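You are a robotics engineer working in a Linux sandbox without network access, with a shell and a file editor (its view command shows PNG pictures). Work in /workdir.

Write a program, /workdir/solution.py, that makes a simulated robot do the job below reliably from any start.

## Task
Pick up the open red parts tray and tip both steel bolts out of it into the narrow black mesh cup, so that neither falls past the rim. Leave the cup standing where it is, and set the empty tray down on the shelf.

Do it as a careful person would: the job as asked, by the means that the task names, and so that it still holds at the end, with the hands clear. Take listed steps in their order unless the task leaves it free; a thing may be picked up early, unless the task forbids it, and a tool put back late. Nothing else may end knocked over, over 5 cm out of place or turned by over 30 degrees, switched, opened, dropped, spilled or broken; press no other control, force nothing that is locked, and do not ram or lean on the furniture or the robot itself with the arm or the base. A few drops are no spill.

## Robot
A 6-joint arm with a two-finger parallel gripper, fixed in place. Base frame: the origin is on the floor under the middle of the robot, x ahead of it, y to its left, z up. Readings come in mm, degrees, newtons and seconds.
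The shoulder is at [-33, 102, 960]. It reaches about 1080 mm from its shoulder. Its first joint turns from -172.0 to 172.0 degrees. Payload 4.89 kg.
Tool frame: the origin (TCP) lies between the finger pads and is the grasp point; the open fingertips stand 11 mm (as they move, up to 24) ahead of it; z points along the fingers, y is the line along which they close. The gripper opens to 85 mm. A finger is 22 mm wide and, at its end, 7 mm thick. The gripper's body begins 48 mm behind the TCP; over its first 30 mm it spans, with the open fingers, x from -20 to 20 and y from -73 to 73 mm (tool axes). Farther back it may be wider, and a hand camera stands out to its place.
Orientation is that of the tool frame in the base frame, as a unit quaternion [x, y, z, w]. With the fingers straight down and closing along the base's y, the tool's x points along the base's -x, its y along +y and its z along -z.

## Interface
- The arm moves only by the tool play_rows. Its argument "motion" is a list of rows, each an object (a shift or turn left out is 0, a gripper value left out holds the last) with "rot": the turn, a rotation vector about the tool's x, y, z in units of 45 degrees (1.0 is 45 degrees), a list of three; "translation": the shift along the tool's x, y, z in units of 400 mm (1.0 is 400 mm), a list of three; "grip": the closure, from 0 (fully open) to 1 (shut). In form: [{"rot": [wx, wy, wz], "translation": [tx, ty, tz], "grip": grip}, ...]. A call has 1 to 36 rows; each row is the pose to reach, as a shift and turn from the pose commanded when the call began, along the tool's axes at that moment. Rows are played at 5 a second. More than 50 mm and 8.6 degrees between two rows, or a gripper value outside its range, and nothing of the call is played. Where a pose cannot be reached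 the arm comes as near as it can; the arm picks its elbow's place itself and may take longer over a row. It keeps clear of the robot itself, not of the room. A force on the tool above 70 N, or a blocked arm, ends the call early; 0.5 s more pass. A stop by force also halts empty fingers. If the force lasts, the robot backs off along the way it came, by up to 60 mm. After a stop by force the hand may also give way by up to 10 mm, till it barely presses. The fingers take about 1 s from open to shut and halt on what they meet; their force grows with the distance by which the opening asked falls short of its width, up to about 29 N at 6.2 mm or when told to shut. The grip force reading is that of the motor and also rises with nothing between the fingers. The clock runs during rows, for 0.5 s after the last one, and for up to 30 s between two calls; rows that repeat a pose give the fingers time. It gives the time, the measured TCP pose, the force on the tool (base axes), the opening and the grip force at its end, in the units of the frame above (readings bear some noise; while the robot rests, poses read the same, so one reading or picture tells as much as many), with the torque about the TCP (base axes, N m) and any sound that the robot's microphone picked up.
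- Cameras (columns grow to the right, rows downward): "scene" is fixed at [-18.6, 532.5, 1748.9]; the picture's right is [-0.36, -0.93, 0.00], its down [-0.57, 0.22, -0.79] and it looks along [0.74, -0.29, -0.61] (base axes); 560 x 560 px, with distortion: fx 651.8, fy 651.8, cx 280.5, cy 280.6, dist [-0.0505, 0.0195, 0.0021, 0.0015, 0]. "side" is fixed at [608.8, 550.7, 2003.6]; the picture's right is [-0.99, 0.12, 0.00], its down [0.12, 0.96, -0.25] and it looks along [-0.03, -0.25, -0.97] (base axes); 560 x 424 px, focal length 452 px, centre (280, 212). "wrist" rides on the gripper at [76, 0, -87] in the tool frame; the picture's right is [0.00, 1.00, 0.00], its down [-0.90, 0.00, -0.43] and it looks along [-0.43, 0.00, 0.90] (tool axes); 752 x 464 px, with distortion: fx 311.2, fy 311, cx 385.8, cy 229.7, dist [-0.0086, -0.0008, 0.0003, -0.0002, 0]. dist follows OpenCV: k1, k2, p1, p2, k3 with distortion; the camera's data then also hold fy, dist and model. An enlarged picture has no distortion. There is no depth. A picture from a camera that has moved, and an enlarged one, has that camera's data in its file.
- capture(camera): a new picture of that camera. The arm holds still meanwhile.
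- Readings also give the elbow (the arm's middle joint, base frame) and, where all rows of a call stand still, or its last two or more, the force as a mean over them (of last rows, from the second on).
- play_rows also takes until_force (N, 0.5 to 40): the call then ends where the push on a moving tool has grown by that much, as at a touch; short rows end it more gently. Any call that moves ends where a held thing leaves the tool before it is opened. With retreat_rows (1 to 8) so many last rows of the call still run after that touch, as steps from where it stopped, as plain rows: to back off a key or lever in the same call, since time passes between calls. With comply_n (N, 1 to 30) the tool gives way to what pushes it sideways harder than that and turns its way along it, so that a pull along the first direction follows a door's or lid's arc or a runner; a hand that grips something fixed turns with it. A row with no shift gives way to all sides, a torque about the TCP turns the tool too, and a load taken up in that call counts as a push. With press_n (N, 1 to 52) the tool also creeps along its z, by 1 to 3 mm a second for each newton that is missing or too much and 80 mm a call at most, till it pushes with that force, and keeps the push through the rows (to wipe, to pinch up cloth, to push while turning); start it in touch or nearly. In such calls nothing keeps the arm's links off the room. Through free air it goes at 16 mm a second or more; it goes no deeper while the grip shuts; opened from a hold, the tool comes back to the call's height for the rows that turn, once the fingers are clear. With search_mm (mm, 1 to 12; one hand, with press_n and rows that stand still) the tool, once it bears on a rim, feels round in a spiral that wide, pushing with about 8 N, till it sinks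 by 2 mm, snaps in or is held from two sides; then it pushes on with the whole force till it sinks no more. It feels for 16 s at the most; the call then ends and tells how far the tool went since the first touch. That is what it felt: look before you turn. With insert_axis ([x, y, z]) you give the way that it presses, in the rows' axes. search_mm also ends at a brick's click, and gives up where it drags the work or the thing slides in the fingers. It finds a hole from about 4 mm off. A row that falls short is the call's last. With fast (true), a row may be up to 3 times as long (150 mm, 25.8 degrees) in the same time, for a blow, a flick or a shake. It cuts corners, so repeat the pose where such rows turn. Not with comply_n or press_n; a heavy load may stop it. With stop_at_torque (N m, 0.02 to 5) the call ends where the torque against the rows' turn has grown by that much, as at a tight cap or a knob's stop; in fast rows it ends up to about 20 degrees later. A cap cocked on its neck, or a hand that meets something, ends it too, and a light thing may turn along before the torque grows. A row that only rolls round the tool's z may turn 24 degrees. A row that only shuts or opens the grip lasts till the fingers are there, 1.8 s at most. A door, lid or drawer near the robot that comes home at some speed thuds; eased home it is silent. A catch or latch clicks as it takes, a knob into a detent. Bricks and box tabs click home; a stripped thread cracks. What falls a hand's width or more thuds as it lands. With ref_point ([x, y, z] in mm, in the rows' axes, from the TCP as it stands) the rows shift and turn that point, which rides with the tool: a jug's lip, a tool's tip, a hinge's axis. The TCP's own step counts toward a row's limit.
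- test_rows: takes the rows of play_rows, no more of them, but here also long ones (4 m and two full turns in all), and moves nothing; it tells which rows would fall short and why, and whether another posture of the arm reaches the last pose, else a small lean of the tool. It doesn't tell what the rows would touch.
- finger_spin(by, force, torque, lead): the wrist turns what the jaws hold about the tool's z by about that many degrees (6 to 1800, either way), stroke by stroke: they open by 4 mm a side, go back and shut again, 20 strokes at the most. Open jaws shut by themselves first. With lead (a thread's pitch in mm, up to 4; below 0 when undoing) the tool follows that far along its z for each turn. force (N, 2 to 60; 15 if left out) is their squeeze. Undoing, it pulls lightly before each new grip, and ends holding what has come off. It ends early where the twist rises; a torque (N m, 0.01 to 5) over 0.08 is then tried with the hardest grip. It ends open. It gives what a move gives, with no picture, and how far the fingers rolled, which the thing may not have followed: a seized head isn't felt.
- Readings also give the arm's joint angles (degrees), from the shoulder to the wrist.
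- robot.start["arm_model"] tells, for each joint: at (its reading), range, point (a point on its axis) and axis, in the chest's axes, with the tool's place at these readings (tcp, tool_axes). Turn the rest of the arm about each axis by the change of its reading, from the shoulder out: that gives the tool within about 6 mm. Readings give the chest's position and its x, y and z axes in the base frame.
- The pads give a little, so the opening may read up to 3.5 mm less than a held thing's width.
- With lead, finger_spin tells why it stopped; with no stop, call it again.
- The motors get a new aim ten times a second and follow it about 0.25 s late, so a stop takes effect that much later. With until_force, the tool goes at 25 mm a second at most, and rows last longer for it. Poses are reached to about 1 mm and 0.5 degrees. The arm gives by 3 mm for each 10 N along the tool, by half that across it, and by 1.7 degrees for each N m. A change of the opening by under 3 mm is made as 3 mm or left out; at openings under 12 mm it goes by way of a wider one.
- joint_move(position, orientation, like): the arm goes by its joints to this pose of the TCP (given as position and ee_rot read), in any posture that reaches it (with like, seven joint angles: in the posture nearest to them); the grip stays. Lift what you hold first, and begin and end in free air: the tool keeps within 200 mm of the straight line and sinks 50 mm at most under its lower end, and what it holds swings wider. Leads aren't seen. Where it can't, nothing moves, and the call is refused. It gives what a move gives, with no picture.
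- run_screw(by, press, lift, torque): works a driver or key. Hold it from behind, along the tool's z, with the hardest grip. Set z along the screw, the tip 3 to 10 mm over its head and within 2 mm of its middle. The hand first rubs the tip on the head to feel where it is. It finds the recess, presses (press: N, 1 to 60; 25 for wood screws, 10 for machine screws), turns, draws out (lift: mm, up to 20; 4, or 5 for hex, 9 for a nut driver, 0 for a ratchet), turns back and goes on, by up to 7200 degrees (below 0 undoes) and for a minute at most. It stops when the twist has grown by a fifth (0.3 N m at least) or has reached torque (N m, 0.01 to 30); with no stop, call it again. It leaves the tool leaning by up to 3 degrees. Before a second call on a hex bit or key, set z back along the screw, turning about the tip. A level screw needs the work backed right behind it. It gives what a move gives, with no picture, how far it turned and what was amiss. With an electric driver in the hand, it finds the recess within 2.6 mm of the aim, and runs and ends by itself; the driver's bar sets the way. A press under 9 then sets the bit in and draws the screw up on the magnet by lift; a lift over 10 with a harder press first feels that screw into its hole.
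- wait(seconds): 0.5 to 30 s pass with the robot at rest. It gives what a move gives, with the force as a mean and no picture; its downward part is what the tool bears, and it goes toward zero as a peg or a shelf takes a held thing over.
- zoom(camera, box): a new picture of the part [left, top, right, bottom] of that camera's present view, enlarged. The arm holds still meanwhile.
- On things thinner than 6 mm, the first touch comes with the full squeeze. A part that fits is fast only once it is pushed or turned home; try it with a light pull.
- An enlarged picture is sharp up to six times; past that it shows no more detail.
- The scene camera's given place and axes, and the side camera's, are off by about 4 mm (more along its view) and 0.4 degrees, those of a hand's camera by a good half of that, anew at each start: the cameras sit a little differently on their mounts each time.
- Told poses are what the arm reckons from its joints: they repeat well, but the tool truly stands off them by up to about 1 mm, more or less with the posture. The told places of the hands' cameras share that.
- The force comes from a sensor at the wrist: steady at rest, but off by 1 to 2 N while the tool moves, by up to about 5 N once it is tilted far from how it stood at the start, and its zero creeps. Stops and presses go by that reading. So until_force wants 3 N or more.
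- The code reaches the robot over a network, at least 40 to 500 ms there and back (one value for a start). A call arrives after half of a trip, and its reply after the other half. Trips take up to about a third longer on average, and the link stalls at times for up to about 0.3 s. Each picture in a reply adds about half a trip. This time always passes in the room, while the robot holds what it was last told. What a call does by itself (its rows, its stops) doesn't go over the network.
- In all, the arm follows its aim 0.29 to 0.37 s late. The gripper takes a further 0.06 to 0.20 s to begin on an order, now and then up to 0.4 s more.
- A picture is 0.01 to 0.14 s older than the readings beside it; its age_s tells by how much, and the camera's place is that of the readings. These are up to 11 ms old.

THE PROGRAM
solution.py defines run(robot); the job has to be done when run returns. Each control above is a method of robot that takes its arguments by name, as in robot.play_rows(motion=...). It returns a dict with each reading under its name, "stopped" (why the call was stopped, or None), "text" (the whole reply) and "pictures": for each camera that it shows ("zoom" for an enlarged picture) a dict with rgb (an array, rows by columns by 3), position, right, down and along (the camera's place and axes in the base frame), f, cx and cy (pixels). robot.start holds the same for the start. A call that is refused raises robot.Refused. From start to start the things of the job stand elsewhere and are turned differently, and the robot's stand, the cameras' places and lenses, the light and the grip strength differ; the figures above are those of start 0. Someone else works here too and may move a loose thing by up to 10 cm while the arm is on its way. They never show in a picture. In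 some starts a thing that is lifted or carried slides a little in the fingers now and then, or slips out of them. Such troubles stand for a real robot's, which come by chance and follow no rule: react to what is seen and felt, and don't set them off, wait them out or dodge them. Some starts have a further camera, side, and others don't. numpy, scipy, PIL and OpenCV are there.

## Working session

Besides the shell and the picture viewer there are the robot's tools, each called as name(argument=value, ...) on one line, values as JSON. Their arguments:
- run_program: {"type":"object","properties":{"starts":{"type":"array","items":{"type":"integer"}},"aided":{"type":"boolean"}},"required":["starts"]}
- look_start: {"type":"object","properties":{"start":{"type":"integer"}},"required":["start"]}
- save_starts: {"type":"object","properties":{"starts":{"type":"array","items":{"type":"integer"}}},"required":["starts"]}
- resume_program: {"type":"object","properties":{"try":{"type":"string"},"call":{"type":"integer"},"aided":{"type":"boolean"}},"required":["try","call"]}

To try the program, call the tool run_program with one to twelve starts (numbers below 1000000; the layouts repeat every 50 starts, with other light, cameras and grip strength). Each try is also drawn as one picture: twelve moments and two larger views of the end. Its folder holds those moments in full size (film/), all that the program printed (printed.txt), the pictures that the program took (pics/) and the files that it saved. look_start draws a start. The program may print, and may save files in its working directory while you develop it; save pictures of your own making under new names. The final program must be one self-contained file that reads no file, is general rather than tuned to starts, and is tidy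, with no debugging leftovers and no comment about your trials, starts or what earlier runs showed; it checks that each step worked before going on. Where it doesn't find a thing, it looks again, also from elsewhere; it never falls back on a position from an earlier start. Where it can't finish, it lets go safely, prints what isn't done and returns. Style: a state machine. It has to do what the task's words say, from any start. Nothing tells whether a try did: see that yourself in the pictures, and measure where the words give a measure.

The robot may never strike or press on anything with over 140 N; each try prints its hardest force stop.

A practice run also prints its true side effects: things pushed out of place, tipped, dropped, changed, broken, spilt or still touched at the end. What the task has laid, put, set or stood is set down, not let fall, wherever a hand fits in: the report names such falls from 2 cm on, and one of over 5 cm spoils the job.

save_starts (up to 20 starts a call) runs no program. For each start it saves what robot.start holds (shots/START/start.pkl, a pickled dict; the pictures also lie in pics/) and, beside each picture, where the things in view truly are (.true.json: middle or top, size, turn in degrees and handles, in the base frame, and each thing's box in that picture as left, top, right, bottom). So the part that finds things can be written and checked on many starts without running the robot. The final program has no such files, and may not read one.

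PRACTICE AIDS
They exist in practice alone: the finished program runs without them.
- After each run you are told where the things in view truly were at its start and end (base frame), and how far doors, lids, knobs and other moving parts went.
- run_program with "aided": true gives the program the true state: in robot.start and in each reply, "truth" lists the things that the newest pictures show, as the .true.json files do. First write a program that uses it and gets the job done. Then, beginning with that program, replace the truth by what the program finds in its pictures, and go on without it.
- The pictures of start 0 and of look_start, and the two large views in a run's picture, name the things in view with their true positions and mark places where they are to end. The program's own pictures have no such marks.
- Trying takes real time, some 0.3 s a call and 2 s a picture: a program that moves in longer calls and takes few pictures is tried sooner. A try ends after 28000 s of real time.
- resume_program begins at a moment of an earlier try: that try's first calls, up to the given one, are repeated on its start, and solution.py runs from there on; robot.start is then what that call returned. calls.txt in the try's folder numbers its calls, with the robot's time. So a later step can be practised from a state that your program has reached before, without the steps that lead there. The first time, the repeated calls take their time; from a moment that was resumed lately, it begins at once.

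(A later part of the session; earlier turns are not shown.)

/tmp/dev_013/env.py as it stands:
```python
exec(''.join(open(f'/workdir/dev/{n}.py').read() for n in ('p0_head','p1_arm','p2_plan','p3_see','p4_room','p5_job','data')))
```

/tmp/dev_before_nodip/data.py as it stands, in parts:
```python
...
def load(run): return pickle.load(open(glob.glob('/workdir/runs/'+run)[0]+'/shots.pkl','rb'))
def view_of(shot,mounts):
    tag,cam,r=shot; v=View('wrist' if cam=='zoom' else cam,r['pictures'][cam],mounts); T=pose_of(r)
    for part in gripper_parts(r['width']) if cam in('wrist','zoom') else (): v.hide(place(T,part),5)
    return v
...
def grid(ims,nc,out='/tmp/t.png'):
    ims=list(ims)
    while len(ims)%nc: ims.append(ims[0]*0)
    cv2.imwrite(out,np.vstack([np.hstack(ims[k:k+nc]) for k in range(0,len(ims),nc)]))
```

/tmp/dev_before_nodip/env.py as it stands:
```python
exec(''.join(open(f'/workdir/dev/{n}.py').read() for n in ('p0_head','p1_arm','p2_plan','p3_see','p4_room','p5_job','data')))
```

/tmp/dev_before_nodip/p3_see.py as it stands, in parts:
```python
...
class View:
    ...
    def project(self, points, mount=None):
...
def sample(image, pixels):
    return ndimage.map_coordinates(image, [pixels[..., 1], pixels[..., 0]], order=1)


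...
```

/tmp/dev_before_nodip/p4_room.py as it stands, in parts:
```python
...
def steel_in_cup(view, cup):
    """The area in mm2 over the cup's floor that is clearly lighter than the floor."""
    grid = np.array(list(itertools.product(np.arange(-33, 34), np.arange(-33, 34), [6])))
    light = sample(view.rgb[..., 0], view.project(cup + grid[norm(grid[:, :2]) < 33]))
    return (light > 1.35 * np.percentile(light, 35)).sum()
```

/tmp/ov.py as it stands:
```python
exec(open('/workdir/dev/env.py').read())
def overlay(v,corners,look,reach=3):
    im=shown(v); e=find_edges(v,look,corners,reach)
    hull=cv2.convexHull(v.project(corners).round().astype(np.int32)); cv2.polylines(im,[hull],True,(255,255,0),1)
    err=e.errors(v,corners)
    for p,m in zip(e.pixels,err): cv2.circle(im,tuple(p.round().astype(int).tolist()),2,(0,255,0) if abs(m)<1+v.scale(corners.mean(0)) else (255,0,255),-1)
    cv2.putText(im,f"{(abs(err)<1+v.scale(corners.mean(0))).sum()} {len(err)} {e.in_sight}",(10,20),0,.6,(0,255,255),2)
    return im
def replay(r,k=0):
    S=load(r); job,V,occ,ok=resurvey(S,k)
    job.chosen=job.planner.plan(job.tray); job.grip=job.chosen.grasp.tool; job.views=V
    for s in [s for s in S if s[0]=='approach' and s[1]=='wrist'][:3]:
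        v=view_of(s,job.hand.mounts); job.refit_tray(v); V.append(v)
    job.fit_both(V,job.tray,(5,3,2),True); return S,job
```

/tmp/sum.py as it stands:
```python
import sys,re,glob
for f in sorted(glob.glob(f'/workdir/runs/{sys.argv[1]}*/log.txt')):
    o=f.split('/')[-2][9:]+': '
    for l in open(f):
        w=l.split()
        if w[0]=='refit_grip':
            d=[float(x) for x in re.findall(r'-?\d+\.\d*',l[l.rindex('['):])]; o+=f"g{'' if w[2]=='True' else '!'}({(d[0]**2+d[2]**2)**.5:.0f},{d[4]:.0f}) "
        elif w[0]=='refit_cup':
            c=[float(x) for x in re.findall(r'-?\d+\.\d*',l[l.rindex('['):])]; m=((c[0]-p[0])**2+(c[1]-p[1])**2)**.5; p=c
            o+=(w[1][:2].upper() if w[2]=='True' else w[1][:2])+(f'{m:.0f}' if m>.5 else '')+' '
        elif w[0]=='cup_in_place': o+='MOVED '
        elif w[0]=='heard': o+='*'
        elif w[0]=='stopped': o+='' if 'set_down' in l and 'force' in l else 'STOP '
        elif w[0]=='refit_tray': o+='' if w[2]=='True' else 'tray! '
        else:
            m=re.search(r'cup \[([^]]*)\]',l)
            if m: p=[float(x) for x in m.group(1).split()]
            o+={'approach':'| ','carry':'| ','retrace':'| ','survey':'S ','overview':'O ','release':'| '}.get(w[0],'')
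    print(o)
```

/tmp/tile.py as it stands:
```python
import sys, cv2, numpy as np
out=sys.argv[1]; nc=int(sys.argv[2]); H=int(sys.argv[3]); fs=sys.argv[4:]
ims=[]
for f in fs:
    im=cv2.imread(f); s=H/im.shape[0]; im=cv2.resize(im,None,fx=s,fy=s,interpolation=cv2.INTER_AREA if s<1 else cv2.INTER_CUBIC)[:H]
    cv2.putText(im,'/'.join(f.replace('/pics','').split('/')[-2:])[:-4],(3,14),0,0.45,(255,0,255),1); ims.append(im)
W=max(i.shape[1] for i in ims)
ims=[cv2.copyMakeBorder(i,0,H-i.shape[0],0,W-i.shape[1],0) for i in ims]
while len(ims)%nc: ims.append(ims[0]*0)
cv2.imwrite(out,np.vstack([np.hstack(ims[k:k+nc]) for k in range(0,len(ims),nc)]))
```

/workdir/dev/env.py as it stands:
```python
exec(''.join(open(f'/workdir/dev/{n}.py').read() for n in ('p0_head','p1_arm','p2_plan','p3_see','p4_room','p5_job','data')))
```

run_program(starts=[500,550,600,650,462,512,562,612,306,356,406,311])

```text
start 500: the program ran to its end; ended at 108 s after 56 calls; force stops 0; side effects: none; picture: runs/024_start500/film.png
truly, at the start (base frame, mm): red parts tray middle [664.0, 403.0, 944.0], turned -120.0 degrees; pen pot middle [889.0, 398.0, 967.0], turned -33.0 degrees; medium hex bolt middle [665.0, 402.0, 929.0], turned -123.0 degrees; short hex bolt middle [643.0, 376.0, 929.0], turned 54.0 degrees
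truly, at the end (base frame, mm): red parts tray middle [664.0, 403.0, 944.0], turned -120.0 degrees; pen pot middle [889.0, 389.0, 967.0], turned -30.0 degrees; medium hex bolt middle [907.0, 386.0, 930.0], turned -170.0 degrees; short hex bolt middle [888.0, 383.0, 929.0], turned 9.0 degrees; rivet set box middle [673.0, 607.0, 1018.0], turned -45.0 degrees; short hammer middle [529.0, 518.0, 935.0], turned -45.0 degrees; bit case snap lid middle [565.0, 615.0, 969.0], turned to -0.0 degrees (shut 0.0, open 100.0); red bit case middle [566.0, 617.0, 941.0], turned -45.0 degrees; hand wheel middle [629.0, 219.0, 835.0], turned to 0.0 degrees (shut 0.0, open 360.0); long measuring tape middle [424.0, 644.0, 950.0], turned 35.0 degrees
truly, parts that move: bit case snap lid turns from 0 (shut) to 100 (open) degrees: -0 at the start, -0 to -0 on the way, -0 at the end; hand wheel turns from 0 (shut) to 360 (open) degrees: 0 at the start, 0 to 0 on the way, 0 at the end
plan 4.0 -1 -1 b220 at[56.2  2. ] z[-0.  -0.8 -0.6] cam0.8
Done: the bolts lie in the standing cup and the tray stands empty on the shelf.

start 550: the program ran to its end; ended at 342 s after 164 calls; force stops 0; side effects: none; picture: runs/024_start550/film.png
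truly, at the start (base frame, mm): red parts tray middle [664.0, 403.0, 944.0], turned -120.0 degrees; pen pot middle [889.0, 398.0, 967.0], turned -33.0 degrees; medium hex bolt middle [665.0, 402.0, 929.0], turned -123.0 degrees; short hex bolt middle [643.0, 376.0, 929.0], turned 54.0 degrees
truly, at the end (base frame, mm): red parts tray middle [664.0, 408.0, 944.0], turned -119.0 degrees; pen pot middle [886.0, 396.0, 967.0], turned -33.0 degrees; medium hex bolt middle [883.0, 395.0, 937.0], turned 51.0 degrees; short hex bolt middle [891.0, 384.0, 929.0], turned 112.0 degrees; rivet set box middle [673.0, 607.0, 1018.0], turned -45.0 degrees; short hammer middle [529.0, 518.0, 935.0], turned -45.0 degrees; bit case snap lid middle [565.0, 615.0, 969.0], turned to -0.0 degrees (shut 0.0, open 100.0); red bit case middle [566.0, 617.0, 941.0], turned -45.0 degrees; hand wheel middle [629.0, 219.0, 835.0], turned to 0.0 degrees (shut 0.0, open 360.0); long measuring tape middle [424.0, 644.0, 950.0], turned 35.0 degrees
truly, parts that move: bit case snap lid turns from 0 (shut) to 100 (open) degrees: -0 at the start, -0 to -0 on the way, -0 at the end; hand wheel turns from 0 (shut) to 360 (open) degrees: 0 at the start, 0 to 0 on the way, 0 at the end
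plan 3.8 -1 -1 b220 at[56.2  2. ] z[-0.  -0.8 -0.6] cam0.8
the tray has slipped in the fingers; next: set_down
plan 4.0 -1 -1 b220 at[56.2  2. ] z[-0.  -0.8 -0.6] cam0.8
the tray has slipped in the fingers; next: set_down
plan 3.8 -1 -1 b220 at[56.2  2. ] z[-0.  -0.8 -0.6] cam0.8
the tray has slipped in the fingers; next: set_down
plan 3.8 -1 -1 b220 at[56.2  2. ] z[-0.  -0.8 -0.6] cam0.8
the tray has slipped in the fingers; next: set_down
plan 3.8 -1 -1 b220 at[56.2  2. ] z[-0.  -0.8 -0.6] cam0.8
Done: the bolts lie in the standing cup and the tray stands empty on the shelf.

start 600: the program ran to its end; ended at 109 s after 56 calls; force stops 0; side effects: none; picture: runs/024_start600/film.png
truly, at the start (base frame, mm): red parts tray middle [664.0, 402.0, 944.0], turned -120.0 degrees; pen pot middle [889.0, 398.0, 967.0], turned -33.0 degrees; medium hex bolt middle [665.0, 402.0, 929.0], turned -123.0 degrees; short hex bolt middle [643.0, 376.0, 929.0], turned 54.0 degrees
truly, at the end (base frame, mm): red parts tray middle [664.0, 402.0, 944.0], turned -120.0 degrees; pen pot middle [888.0, 393.0, 967.0], turned -36.0 degrees; medium hex bolt middle [876.0, 406.0, 947.0], turned 52.0 degrees; short hex bolt middle [898.0, 398.0, 929.0], turned 167.0 degrees; rivet set box middle [673.0, 607.0, 1018.0], turned -45.0 degrees; short hammer middle [529.0, 517.0, 935.0], turned -45.0 degrees; bit case snap lid middle [565.0, 615.0, 969.0], turned to -0.0 degrees (shut 0.0, open 100.0); red bit case middle [567.0, 616.0, 941.0], turned -45.0 degrees; hand wheel middle [629.0, 219.0, 835.0], turned to 0.0 degrees (shut 0.0, open 360.0); long measuring tape middle [424.0, 644.0, 950.0], turned 35.0 degrees
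truly, parts that move: bit case snap lid turns from 0 (shut) to 100 (open) degrees: -0 at the start, -0 to -0 on the way, -0 at the end; hand wheel turns from 0 (shut) to 360 (open) degrees: 0 at the start, 0 to 0 on the way, 0 at the end
plan 4.1 -1 -1 b220 at[56.2  2. ] z[-0.  -0.8 -0.6] cam0.8
Done: the bolts lie in the standing cup and the tray stands empty on the shelf.

start 650: the program ran to its end; ended at 110 s after 54 calls; force stops 0; side effects: none; picture: runs/024_start650/film.png
truly, at the start (base frame, mm): red parts tray middle [664.0, 402.0, 944.0], turned -120.0 degrees; pen pot middle [889.0, 398.0, 967.0], turned -33.0 degrees; medium hex bolt middle [665.0, 402.0, 929.0], turned -123.0 degrees; short hex bolt middle [643.0, 376.0, 929.0], turned 54.0 degrees
truly, at the end (base frame, mm): red parts tray middle [662.0, 403.0, 944.0], turned -120.0 degrees; pen pot middle [888.0, 397.0, 967.0], turned -34.0 degrees; medium hex bolt middle [901.0, 391.0, 929.0], turned 12.0 degrees; short hex bolt middle [881.0, 407.0, 929.0], turned 141.0 degrees; rivet set box middle [673.0, 607.0, 1018.0], turned -45.0 degrees; short hammer middle [529.0, 517.0, 935.0], turned -45.0 degrees; bit case snap lid middle [565.0, 615.0, 969.0], turned to -0.0 degrees (shut 0.0, open 100.0); red bit case middle [567.0, 616.0, 941.0], turned -45.0 degrees; hand wheel middle [629.0, 219.0, 835.0], turned to 0.0 degrees (shut 0.0, open 360.0); long measuring tape middle [424.0, 644.0, 950.0], turned 35.0 degrees
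truly, parts that move: bit case snap lid turns from 0 (shut) to 100 (open) degrees: -0 at the start, -0 to -0 on the way, -0 at the end; hand wheel turns from 0 (shut) to 360 (open) degrees: 0 at the start, 0 to 0 on the way, 0 at the end
plan 4.2 -1 -1 b220 at[56.2  2. ] z[-0.  -0.8 -0.6] cam0.8
there is no room to tip further; next: retrace
Done: the bolts lie in the standing cup and the tray stands empty on the shelf.

start 462: the program ran to its end; ended at 130 s after 55 calls; force stops 0; side effects: none; picture: runs/024_start462/film.png
truly, at the start (base frame, mm): red parts tray middle [738.0, 447.0, 944.0], turned 151.0 degrees; pen pot middle [880.0, 478.0, 967.0], turned -161.0 degrees; medium hex bolt middle [737.0, 446.0, 929.0], turned 148.0 degrees; short hex bolt middle [712.0, 468.0, 929.0], turned -36.0 degrees
truly, at the end (base frame, mm): red parts tray middle [738.0, 447.0, 944.0], turned 150.0 degrees; pen pot middle [881.0, 471.0, 967.0], turned -155.0 degrees; medium hex bolt middle [875.0, 470.0, 929.0], turned 19.0 degrees; short hex bolt middle [892.0, 482.0, 929.0], turned -172.0 degrees; rivet set box middle [673.0, 678.0, 1018.0], turned -45.0 degrees; hand wheel middle [629.0, 290.0, 835.0], turned to 0.0 degrees (shut 0.0, open 360.0); short hammer middle [529.0, 588.0, 935.0], turned -45.0 degrees; bit case snap lid middle [565.0, 686.0, 969.0], turned to -0.0 degrees (shut 0.0, open 100.0); red bit case middle [567.0, 687.0, 941.0], turned -45.0 degrees
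truly, parts that move: bit case snap lid turns from 0 (shut) to 100 (open) degrees: -0 at the start, -0 to -0 on the way, -0 at the end; hand wheel turns from 0 (shut) to 360 (open) degrees: 0 at the start, 0 to 0 on the way, 0 at the end
plan 4.4 -1 -1 b220 at[56.2  2. ] z[-0.  -0.8 -0.6] cam0.8
Done: the bolts lie in the standing cup and the tray stands empty on the shelf.

start 512: the program ran to its end; ended at 110 s after 54 calls; force stops 0; side effects: none; picture: runs/024_start512/film.png
truly, at the start (base frame, mm): red parts tray middle [738.0, 447.0, 944.0], turned 151.0 degrees; pen pot middle [879.0, 478.0, 967.0], turned -161.0 degrees; medium hex bolt middle [737.0, 446.0, 929.0], turned 148.0 degrees; short hex bolt middle [712.0, 468.0, 929.0], turned -36.0 degrees
truly, at the end (base frame, mm): red parts tray middle [738.0, 448.0, 944.0], turned 151.0 degrees; pen pot middle [871.0, 479.0, 967.0], turned -154.0 degrees; medium hex bolt middle [880.0, 475.0, 929.0], turned 113.0 degrees; short hex bolt middle [852.0, 469.0, 933.0], turned -174.0 degrees; rivet set box middle [672.0, 678.0, 1018.0], turned -45.0 degrees; hand wheel middle [629.0, 290.0, 835.0], turned to 0.0 degrees (shut 0.0, open 360.0); short hammer middle [529.0, 588.0, 935.0], turned -45.0 degrees; bit case snap lid middle [565.0, 686.0, 969.0], turned to -0.0 degrees (shut 0.0, open 100.0); red bit case middle [566.0, 687.0, 941.0], turned -45.0 degrees
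truly, parts that move: bit case snap lid turns from 0 (shut) to 100 (open) degrees: -0 at the start, -0 to -0 on the way, -0 at the end; hand wheel turns from 0 (shut) to 360 (open) degrees: 0 at the start, 0 to 0 on the way, 0 at the end
plan 4.6 -1 -1 b220 at[56.2  2. ] z[-0.  -0.8 -0.6] cam0.8
Done: the bolts lie in the standing cup and the tray stands empty on the shelf.

start 562: the program ran to its end; ended at 182 s after 88 calls; force stops 0; side effects: none; picture: runs/024_start562/film.png
truly, at the start (base frame, mm): red parts tray middle [738.0, 447.0, 944.0], turned 151.0 degrees; pen pot middle [880.0, 478.0, 967.0], turned -161.0 degrees; medium hex bolt middle [737.0, 446.0, 929.0], turned 148.0 degrees; short hex bolt middle [712.0, 468.0, 929.0], turned -36.0 degrees
truly, at the end (base frame, mm): red parts tray middle [856.0, 314.0, 944.0], turned 151.0 degrees; pen pot middle [878.0, 479.0, 967.0], turned -155.0 degrees; medium hex bolt middle [817.0, 453.0, 925.0], turned 73.0 degrees; short hex bolt middle [872.0, 475.0, 929.0], turned -35.0 degrees; pliers middle [1077.0, 227.0, 926.0], turned -45.0 degrees; hand wheel middle [629.0, 290.0, 835.0], turned to 0.0 degrees (shut 0.0, open 360.0)
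truly, parts that move: hand wheel turns from 0 (shut) to 360 (open) degrees: 0 at the start, 0 to 0 on the way, 0 at the end; bit case snap lid turns from 0 (shut) to 100 (open) degrees: -0 at the start, -0 to -0 on the way, -0 at the end
plan 4.5 -1 -1 b220 at[56.2  2. ] z[-0.  -0.8 -0.6] cam0.8
the tray has slipped in the fingers; next: set_down
the tray was stopped above the shelf; next: set_down
plan 4.3 -1 -1 b220 at[56.2  2. ] z[-0.  -0.8 -0.6] cam0.8
the tray was stopped above the shelf; next: set_down
Done: the bolts lie in the standing cup and the tray stands empty on the shelf.

start 612: the program ran to its end; ended at 110 s after 54 calls; force stops 0; side effects: none; picture: runs/024_start612/film.png
truly, at the start (base frame, mm): red parts tray middle [738.0, 447.0, 944.0], turned 151.0 degrees; pen pot middle [880.0, 478.0, 967.0], turned -161.0 degrees; medium hex bolt middle [737.0, 446.0, 929.0], turned 148.0 degrees; short hex bolt middle [712.0, 468.0, 929.0], turned -36.0 degrees
truly, at the end (base frame, mm): red parts tray middle [738.0, 447.0, 944.0], turned 151.0 degrees; pen pot middle [874.0, 476.0, 967.0], turned -161.0 degrees; medium hex bolt middle [888.0, 469.0, 935.0], turned 165.0 degrees; short hex bolt middle [866.0, 464.0, 929.0], turned 28.0 degrees; rivet set box middle [673.0, 678.0, 1018.0], turned -45.0 degrees; hand wheel middle [629.0, 290.0, 835.0], turned to 0.0 degrees (shut 0.0, open 360.0); short hammer middle [529.0, 588.0, 935.0], turned -45.0 degrees; bit case snap lid middle [565.0, 686.0, 969.0], turned to -0.0 degrees (shut 0.0, open 100.0); red bit case middle [567.0, 687.0, 941.0], turned -45.0 degrees
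truly, parts that move: bit case snap lid turns from 0 (shut) to 100 (open) degrees: -0 at the start, -0 to -0 on the way, -0 at the end; hand wheel turns from 0 (shut) to 360 (open) degrees: 0 at the start, 0 to 0 on the way, 0 at the end
plan 4.4 -1 -1 b220 at[56.2  2. ] z[-0.  -0.8 -0.6] cam0.8
Done: the bolts lie in the standing cup and the tray stands empty on the shelf.

start 306: the program ran to its end; ended at 128 s after 57 calls; force stops 0; side effects: none; picture: runs/024_start306/film.png
truly, at the start (base frame, mm): red parts tray middle [660.0, 413.0, 944.0], turned 178.0 degrees; pen pot middle [969.0, 295.0, 967.0], turned -85.0 degrees; medium hex bolt middle [659.0, 411.0, 929.0], turned 175.0 degrees; short hex bolt middle [627.0, 419.0, 929.0], turned -8.0 degrees
truly, at the end (base frame, mm): red parts tray middle [659.0, 413.0, 944.0], turned 178.0 degrees; pen pot middle [968.0, 289.0, 967.0], turned -84.0 degrees; medium hex bolt middle [973.0, 304.0, 929.0], turned 67.0 degrees; short hex bolt middle [957.0, 291.0, 929.0], turned -119.0 degrees; rivet set box middle [673.0, 607.0, 1018.0], turned -45.0 degrees; short hammer middle [529.0, 518.0, 935.0], turned -45.0 degrees; bit case snap lid middle [565.0, 615.0, 969.0], turned to -0.0 degrees (shut 0.0, open 100.0); red bit case middle [566.0, 617.0, 941.0], turned -45.0 degrees; hand wheel middle [629.0, 219.0, 835.0], turned to 0.0 degrees (shut 0.0, open 360.0); long measuring tape middle [424.0, 644.0, 950.0], turned 35.0 degrees
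truly, parts that move: bit case snap lid turns from 0 (shut) to 100 (open) degrees: -0 at the start, -0 to -0 on the way, -0 at the end; hand wheel turns from 0 (shut) to 360 (open) degrees: 0 at the start, 0 to 0 on the way, 0 at the end
plan 1.0 -1 -1 b220 at[56.2  2. ] z[-0.  -0.8 -0.6] cam0.8
Done: the bolts lie in the standing cup and the tray stands empty on the shelf.

start 356: the program ran to its end; ended at 124 s after 57 calls; force stops 0; side effects: none; picture: runs/024_start356/film.png
truly, at the start (base frame, mm): red parts tray middle [660.0, 413.0, 944.0], turned 178.0 degrees; pen pot middle [969.0, 295.0, 967.0], turned -85.0 degrees; medium hex bolt middle [659.0, 411.0, 929.0], turned 175.0 degrees; short hex bolt middle [627.0, 419.0, 929.0], turned -8.0 degrees
truly, at the end (base frame, mm): red parts tray middle [659.0, 413.0, 944.0], turned 179.0 degrees; pen pot middle [967.0, 292.0, 967.0], turned -83.0 degrees; medium hex bolt middle [978.0, 307.0, 929.0], turned -111.0 degrees; short hex bolt middle [955.0, 295.0, 929.0], turned -142.0 degrees; rivet set box middle [673.0, 607.0, 1018.0], turned -45.0 degrees; short hammer middle [529.0, 518.0, 935.0], turned -45.0 degrees; bit case snap lid middle [565.0, 615.0, 969.0], turned to -0.0 degrees (shut 0.0, open 100.0); red bit case middle [566.0, 617.0, 941.0], turned -45.0 degrees; hand wheel middle [629.0, 219.0, 835.0], turned to 0.0 degrees (shut 0.0, open 360.0); long measuring tape middle [424.0, 644.0, 950.0], turned 35.0 degrees
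truly, parts that move: bit case snap lid turns from 0 (shut) to 100 (open) degrees: -0 at the start, -0 to -0 on the way, -0 at the end; hand wheel turns from 0 (shut) to 360 (open) degrees: 0 at the start, 0 to 0 on the way, 0 at the end
plan 1.1 -1 -1 b220 at[56.2  2. ] z[-0.  -0.8 -0.6] cam0.8
Done: the bolts lie in the standing cup and the tray stands empty on the shelf.

start 406: the program ran to its end; ended at 129 s after 57 calls; force stops 0; side effects: none; picture: runs/024_start406/film.png
truly, at the start (base frame, mm): red parts tray middle [660.0, 413.0, 944.0], turned 178.0 degrees; pen pot middle [969.0, 295.0, 967.0], turned -85.0 degrees; medium hex bolt middle [659.0, 411.0, 929.0], turned 175.0 degrees; short hex bolt middle [627.0, 419.0, 929.0], turned -8.0 degrees
truly, at the end (base frame, mm): red parts tray middle [660.0, 413.0, 944.0], turned 178.0 degrees; pen pot middle [970.0, 295.0, 967.0], turned -85.0 degrees; medium hex bolt middle [968.0, 308.0, 929.0], turned -55.0 degrees; short hex bolt middle [986.0, 284.0, 929.0], turned 135.0 degrees; rivet set box middle [673.0, 607.0, 1018.0], turned -45.0 degrees; short hammer middle [529.0, 518.0, 935.0], turned -45.0 degrees; bit case snap lid middle [565.0, 615.0, 969.0], turned to -0.0 degrees (shut 0.0, open 100.0); red bit case middle [566.0, 617.0, 941.0], turned -45.0 degrees; hand wheel middle [629.0, 219.0, 835.0], turned to 0.0 degrees (shut 0.0, open 360.0); long measuring tape middle [424.0, 644.0, 950.0], turned 35.0 degrees
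truly, parts that move: bit case snap lid turns from 0 (shut) to 100 (open) degrees: -0 at the start, -0 to -0 on the way, -0 at the end; hand wheel turns from 0 (shut) to 360 (open) degrees: 0 at the start, 0 to 0 on the way, 0 at the end
plan 1.0 -1 -1 b220 at[56.2  2. ] z[-0.  -0.8 -0.6] cam0.8
Done: the bolts lie in the standing cup and the tray stands empty on the shelf.

start 311: the program ran to its end; ended at 104 s after 55 calls; force stops 0; side effects: none; picture: runs/024_start311/film.png
truly, at the start (base frame, mm): red parts tray middle [695.0, 404.0, 944.0], turned -99.0 degrees; pen pot middle [905.0, 289.0, 967.0], turned 152.0 degrees; medium hex bolt middle [696.0, 404.0, 929.0], turned -102.0 degrees; short hex bolt middle [685.0, 372.0, 929.0], turned 75.0 degrees
truly, at the end (base frame, mm): red parts tray middle [695.0, 404.0, 944.0], turned -99.0 degrees; pen pot middle [906.0, 290.0, 967.0], turned 151.0 degrees; medium hex bolt middle [911.0, 287.0, 929.0], turned 168.0 degrees; short hex bolt middle [908.0, 294.0, 937.0], turned -98.0 degrees; rivet set box middle [602.0, 607.0, 1018.0], turned -45.0 degrees; bit case snap lid middle [494.0, 615.0, 969.0], turned to -0.0 degrees (shut 0.0, open 100.0); short hammer middle [458.0, 518.0, 935.0], turned -45.0 degrees; hand wheel middle [559.0, 219.0, 835.0], turned to 0.0 degrees (shut 0.0, open 360.0); red bit case middle [496.0, 617.0, 941.0], turned -45.0 degrees
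truly, parts that move: bit case snap lid turns from 0 (shut) to 100 (open) degrees: -0 at the start, -0 to -0 on the way, -0 at the end; hand wheel turns from 0 (shut) to 360 (open) degrees: 0 at the start, 0 to 0 on the way, 0 at the end
plan 0.4 -1 -1 b140 at[ 0.  41.1] z[-0.8  0.  -0.6] cam0.8
Done: the bolts lie in the standing cup and the tray stands empty on the shelf.
```

```bash
cd /workdir && python3 /tmp/sum.py 024 | cut -c1-330; cut -c1-170 runs/024_start562/log.txt | grep -v "refit_tray\|^find\|^overview\|^aim\|^pour"; ls runs/024_start562/pics | grep png | tr '\n' ' '; grep "refit_grip\|^grasp\|^set_down" runs/024_start550/log.txt | cut -c1-120 | head -18
```

```text
306: O S wr SC | g(1,-1) wr SC | g(2,0) wr SC g(2,-0) WR g(1,-0) WR g(1,-0) WR g(1,-0) WR4 g(0,-0) WR | g(1,-1) wr SC | WR 
311: O S wr sc SI | g(1,0) wr SC | g(0,0) WR g(0,-0) WR g(0,0) WR g(1,0) WR g(1,-0) WR g(1,0) WR | g(0,0) WR | WR 
356: O S wr SC | g(2,0) wr SC | g(5,-2) wr SC g(5,-2) WR g(5,-2) WR g(6,-2) WR g(5,-2) WR g(6,-2) WR | g(9,-10) wr SC | WR4 
406: O S wr SC | g(1,-0) wr SC | g(1,-0) wr SC g(1,-0) WR g(1,-0) WR g(1,-0) WR *g(2,-0) WR4 g(2,-0) WR | g(2,-0) wr SC3 | WR 
462: O S WR | g(2,-0) WR | g(3,-0) wr sc SI g(3,-0) WR g(3,-0) WR g(2,-0) WR g(2,-0) WR *g(2,-0) WR5 | g(1,-0) WR | WR 
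500: O S wr SC | g(2,-0) wr SC | g(1,0) wr SC g(1,-0) WR g(1,-0) WR g(1,-0) WR g(1,-0) WR7 g(1,-0) WR | g(1,-0) wr SC | WR3 
512: O S WR | g(2,-0) WR | g(3,-2) wr SC g(3,-2) WR g(2,-2) WR g(2,-2) WR g(2,-2) WR8 g(2,-2) WR | g(3,-6) WR5 | WR 
550: O S wr SC | g!(21,0) g!(21,0) wr SC | S wr SC | g!(23,0) g!(23,0) wr SC | S wr SC | g!(24,0) g!(24,-0) wr SC | S wr SC | g!(19,0) g!(20,0) wr SC | S wr SC | g(2,0) wr SC | g(4,-2) wr SC g(4,-2) WR g(4,-2) WR g(4,-2) WR g(4,-2) WR g(5,-2) WR | g(5,-7) wr SC4 | WR 
562: O S WR | g!(0,0) g!(0,0) WR g!(0,0) WR STOP | S WR | g(1,-0) WR | g(4,-3) wr sc si g(5,-4) WR g(5,-4) WR g(5,-4) WR g(4,-4) WR5 g(5,-4) WR *| g(6,-6) WR4 g(7,-9) WR | WR 
600: O S wr SC | g(2,-0) wr SC | g(4,-4) wr SC g(4,-5) WR g(4,-5) WR g(4,-5) WR *g(4,-5) WR3 g(4,-5) WR | g(5,-4) wr SC3 | WR 
612: O S WR | g(2,0) WR | g(1,1) wr SC g(1,0) WR g(1,0) WR g(2,-0) WR g(2,0) WR5 g(1,0) WR | g(1,-0) WR | WR 
650: O S wr SC | g(4,0) wr SC | g(9,-15) wr SC g(10,-16) WR g(10,-16) WR g(9,-16) WR g(10,-16) WR g(10,-16) WR | g(10,-16) wr SC | WR 
survey t=29.6 w=22.2 ff=0.0 cup [879.6 476.6 917.7] tray [737.7 446.  917.7] 150.4 room 44.8 738 1000 mount [-0.1  1.9 -3.3 -0.1 -0.1  0.2]
plan t=29.6 w=22.2 ff=0.0 cup [879.6 476.6 917.7] tray [737.7 446.  917.7] 150.4 plan 4.5 -1 -1 b220 at[56.2  2. ] z[-0.  -0.8 -0.6] cam0.8
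   refit_cup wrist True [[123, 130]] [879.6 476.6 917.7]
approach t=46.0 w=22.2 ff=0.0 cup [879.7 476.7 917.8] tray [737.7 446.1 917.8] 150.5
grasp t=48.8 w=3.1 ff=17.5 cup [879.7 476.7 917.8] tray [737.7 446.1 917.8] 150.5
   refit_grip wrist False [[28, 66]] [-0.  0.  0.  0.  0.  0.]
lift t=50.8 w=3.1 ff=17.4 cup [879.7 476.7 917.8] tray [737.7 446.1 917.8] 150.5
   refit_grip wrist False [[28, 66]] [-0.  0.  0.  0.  0.  0.]
   refit_cup wrist True [[91, 98]] [879.7 476.7 917.8]
stopped in set_down 54.6 stopped in row 4: the force on the tool changed by as much as was aske
set_down t=56.5 w=3.1 ff=17.4 cup [879.7 476.7 917.8] tray [737.7 446.1 917.8] 150.5
   refit_grip wrist False [[29, 66]] [-0.  0.  0.  0.  0.  0.]
   refit_cup wrist True [[103, 110]] [879.7 476.7 917.8]
stopped in set_down 58.8 stopped in row 6: the held thing left the tool; the commanded pose is 
set_down t=58.8 w=0.0 ff=18.1 cup [879.7 476.7 917.8] tray [811.7 392.8 917.8] 150.5
release t=62.6 w=21.8 ff=0.1 cup [879.7 476.7 917.8] tray [811.7 392.8 917.8] 150.5
survey t=87.3 w=21.8 ff=0.0 cup [879.5 477.  917.5] tray [760.7 429.3 917.5] 150.9 room 44.9 738 1000 mount [-0.4  1.8 -3.2 -0.1 -0.   0. ]
plan t=87.3 w=21.8 ff=0.0 cup [879.5 477.  917.5] tray [760.7 429.3 917.5] 150.9 plan 4.3 -1 -1 b220 at[56.2  2. ] z[-0.  -0.8 -0.6] cam0.8
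   refit_cup wrist True [[121, 125]] [879.5 477.  917.5]
approach t=102.7 w=21.8 ff=0.0 cup [879.7 476.8 917.8] tray [760.7 429.5 917.8] 150.7
grasp t=105.7 w=3.1 ff=17.2 cup [879.7 476.8 917.8] tray [760.7 429.5 917.8] 150.7
   refit_grip wrist True [[78, 78]] [ 0.6  0.4 -1.1 -0.4 -0.3  0.1]
   refit_cup wrist True [[94, 96]] [879.7 476.8 917.8]
lift t=107.8 w=3.1 ff=18.1 cup [879.7 476.8 917.8] tray [760.7 429.5 917.8] 150.7
carry t=122.7 w=3.1 ff=17.6 cup [879.7 476.8 917.8] tray [760.7 429.5 917.8] 150.7
   refit_grip wrist True [[76, 85]] [ 3.1 -0.5 -3.1 -0.2 -3.2  0.1]
   refit_cup wrist False [[0, 0]] [879.7 476.8 917.8]
   refit_cup scene False [[47, 117]] [879.7 476.8 917.8]
   refit_cup side False [[44, 101]] [879.7 476.8 917.8]
   refit_grip wrist True [[85, 86]] [ 3.5 -1.  -2.9 -0.2 -3.5  0.2]
   refit_cup wrist True [[65, 65]] [879.7 476.8 917.8]
   refit_grip wrist True [[84, 85]] [ 3.9 -1.2 -2.6 -0.3 -3.7  0.3]
   refit_cup wrist True [[89, 91]] [879.7 476.8 917.8]
   refit_grip wrist True [[84, 85]] [ 4.2 -0.9 -2.4 -0.4 -3.7  0.2]
   refit_cup wrist True [[64, 65]] [879.7 476.8 917.8]
   refit_grip wrist True [[84, 85]] [ 3.8 -1.  -2.4 -0.4 -3.6  0.2]
   refit_cup wrist True [[45, 51]] [881.7 481.  917.9]
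   refit_grip wrist True [[84, 85]] [ 3.8 -1.  -2.7 -0.3 -3.6  0.2]
   refit_cup wrist True [[36, 50]] [881.7 481.  917.9]
heard thud in pour 142.0
retrace t=158.2 w=3.1 ff=17.8 cup [881.7 481.  917.9] tray [760.7 429.5 917.8] 150.7
   refit_grip wrist True [[78, 79]] [ 5.3 -0.1 -2.9 -0.9 -6.4 -0. ]
   refit_cup wrist True [[71, 75]] [878.7 478.2 918. ]
stopped in set_down 163.9 stopped in row 8: the force on the tool changed by as much as was aske
set_down t=165.8 w=2.7 ff=17.4 cup [878.7 478.2 918. ] tray [813.7 397.6 917.8] 150.7
   refit_grip wrist True [[77, 78]] [ 6.5  0.4 -2.8 -1.  -8.9 -0.4]
   refit_cup wrist True [[108, 116]] [878.7 478.2 918. ]
stopped in set_down 171.7 stopped in row 12: the force on the tool changed by as much as was ask
set_down t=171.7 w=2.7 ff=17.4 cup [878.7 478.2 918. ] tray [856.  312.7 917.8] 150.7
release t=176.0 w=21.8 ff=0.1 cup [878.7 478.2 918. ] tray [856.  312.7 917.8] 150.7
   refit_cup wrist True [[104, 104]] [878.7 478.2 918. ]
inspect t=181.1 w=21.8 ff=0.0 cup [878.7 478.2 918. ] tray [855.3 313.4 917.7] 150.3
000_scene.png 000_side.png 000_wrist.png 001_scene.png 004_wrist.png 006_wrist.png 009_wrist.png 011_wrist.png 014_wrist.png 016_wrist.png 018_wrist.png 022_wrist.png 024_wrist.png 027_wrist.png 030_wrist.png 031_wrist.png 037_wrist.png 044_wrist.png 046_wrist.png 049_wrist.png 052_wrist.png 054_wrist.png 056_wrist.png 059_wrist.png 061_wrist.png 064_wrist.png 067_wrist.png 073_wrist.png 074_scene.png 075_side.png 077_wrist.png 080_wrist.png 082_wrist.png 084_wrist.png 087_wrist.png 093_wrist.png 098_wrist.png 105_wrist.png 106_zoom.png 109_wrist.png 110_zoom.png grasp t=53.0 w=3.2 ff=28.4 cup [890.7 401.  916.9] tray [664.9 404.3 916.9] -119.6
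   refit_grip wrist False [[80, 81]] [ 14.7  -1.1 -15.3  -0.7   0.4  -0.6]
   refit_grip wrist False [[80, 81]] [ 14.9  -1.5 -15.4  -0.8   0.3  -0.8]
set_down t=58.1 w=2.9 ff=28.4 cup [890.7 401.  916.9] tray [664.9 404.3 916.9] -119.6
grasp t=108.7 w=3.2 ff=28.1 cup [890.6 401.1 916.9] tray [664.1 405.6 916.9] -119.4
   refit_grip wrist False [[79, 80]] [ 16.6  -1.  -16.3  -0.7   0.3  -0.6]
   refit_grip wrist False [[79, 80]] [ 16.7  -1.4 -16.3  -0.8   0.2  -0.7]
set_down t=113.6 w=2.9 ff=28.1 cup [890.6 401.1 916.9] tray [664.1 405.6 916.9] -119.4
grasp t=164.4 w=3.2 ff=29.0 cup [890.7 401.  917. ] tray [663.9 407.7 917. ] -119.0
   refit_grip wrist False [[80, 81]] [ 17.4  -1.1 -16.2  -1.    0.3  -0.1]
   refit_grip wrist False [[80, 81]] [ 17.9  -1.6 -16.1  -1.1  -0.   -0.1]
set_down t=169.2 w=2.9 ff=29.0 cup [890.7 401.  917. ] tray [663.9 407.7 917. ] -119.0
grasp t=219.7 w=3.2 ff=28.2 cup [890.7 400.9 916.7] tray [663.4 409.1 916.7] -118.7
   refit_grip wrist False [[82, 83]] [ 13.8  -1.2 -13.6  -0.7   0.5  -0.4]
   refit_grip wrist False [[82, 83]] [ 14.2  -1.7 -13.5  -0.8   0.2  -0.5]
set_down t=224.8 w=2.9 ff=27.8 cup [890.7 400.9 916.7] tray [663.4 409.1 916.7] -118.7
grasp t=275.4 w=3.2 ff=28.3 cup [890.7 400.8 916.8] tray [663.8 410.2 916.8] -118.9
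   refit_grip wrist True [[84, 90]] [-1.  -1.2 -1.9 -0.3  0.3  0.1]
```

```bash
cd /workdir && python3 /tmp/tile.py /tmp/t.png 3 280 runs/024_start562/pics/{030,037,077,080,082,084,087}_wrist.png runs/024_start562/pics/106_zoom.png runs/024_start562/pics/105_wrist.png; python3 /tmp/tile.py /tmp/u.png 2 300 runs/024_start550/pics/{028,031}_wrist.png; ls runs/024_start550/pics | grep png | head -22 | tr '\n' ' '
```

```text
000_scene.png 000_side.png 000_wrist.png 001_scene.png 003_wrist.png 006_wrist.png 008_wrist.png 011_wrist.png 014_wrist.png 016_wrist.png 019_wrist.png 022_wrist.png 023_scene.png 025_wrist.png 028_wrist.png 031_wrist.png 033_wrist.png 034_scene.png 040_wrist.png 043_wrist.png 045_wrist.png 048_wrist.png 
```

View /tmp/t.png

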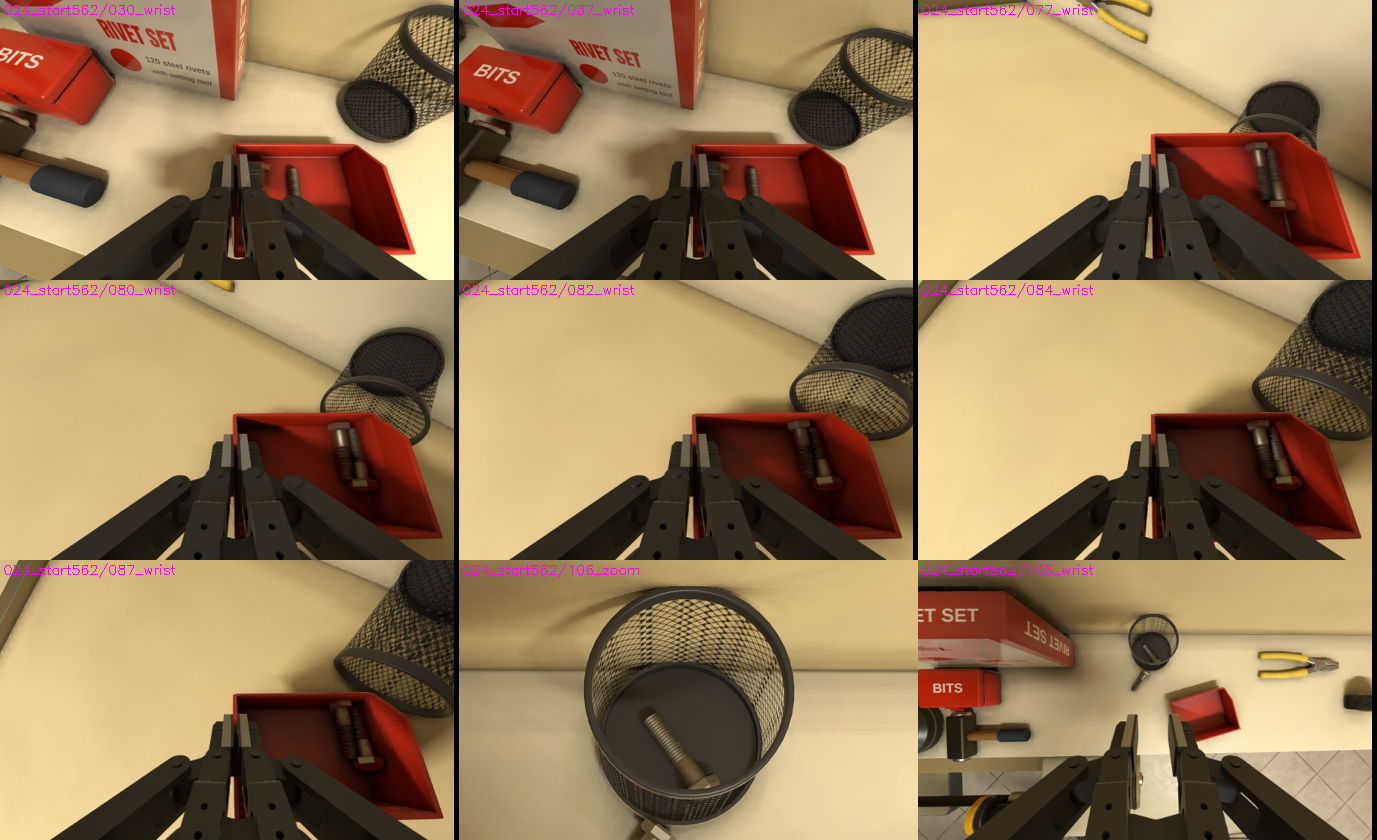

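```bash
cd /workdir && python3 -c "import mujoco" 2>&1 | tail -1; python3 -c "import numba" 2>&1 | tail -1; python3 - <<'EOF'
import json
for t in json.load(open('/workdir/shots/0/pics/000_scene.true.json'))['things']:
    if 'bolt' in t['name'] or 'pot' in t['name']: print(t)
EOF
cat > /tmp/r4.py <<'EOF'
exec(open('/tmp/ov.py').read())
import re
ims=[]
for r in sorted(glob.glob('/workdir/runs/02[34]*')):
    r=r.split('/')[-1]; S=load(r); L=open(f'/workdir/runs/{r}/log.txt').read().split('\n')
    cup=np.array([float(x) for x in re.search(r'cup \[([^]]*)\]',[l for l in L if l.startswith('inspect')][-1]).group(1).split()])
    m=np.array([float(x) for x in re.search(r'mount \[([^]]*)\]',[l for l in L if 'mount' in l][-1]).group(1).split()])
    s=[s for s in S if s[1]=='zoom'][-2]; v=view_of(s,{'wrist':m})
    g=np.stack(np.meshgrid(np.arange(-42,42,.5),np.arange(-42,42,.5),[6]),-1)[:,:,0]; px=v.project(cup+g)
    im=np.stack([sample(v.rgb[...,k],px) for k in (2,1,0)],-1); im=np.uint8(np.clip(im*1.6,0,255)).copy()
    cv2.putText(im,f'{r[9:]} {steel_in_cup(v,cup)}',(2,12),0,.45,(0,255,255)); ims.append(im)
grid(ims,8)
EOF
python3 /tmp/r4.py
```

```text
ModuleNotFoundError: No module named 'numba'
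{'name': 'pen pot', 'centre': [889.0, 398.0, 967.0], 'size': [80.0, 80.0, 98.0], 'yaw': -33.0, 'tilt': 0, 'foot_top_z': [918.0, 1016.0], 'box': [147, 280, 197, 349]}
{'name': 'medium hex bolt', 'centre': [665.0, 402.0, 929.0], 'size': [19.0, 19.0, 51.0], 'yaw': -123.0, 'tilt': 96, 'foot_top_z': [918.0, 941.0], 'box': [199, 402, 215, 431]}
{'name': 'short hex bolt', 'centre': [643.0, 376.0, 929.0], 'size': [19.0, 19.0, 47.0], 'yaw': 54.0, 'tilt': 96, 'foot_top_z': [918.0, 941.0], 'box': [215, 411, 233, 434]}
```

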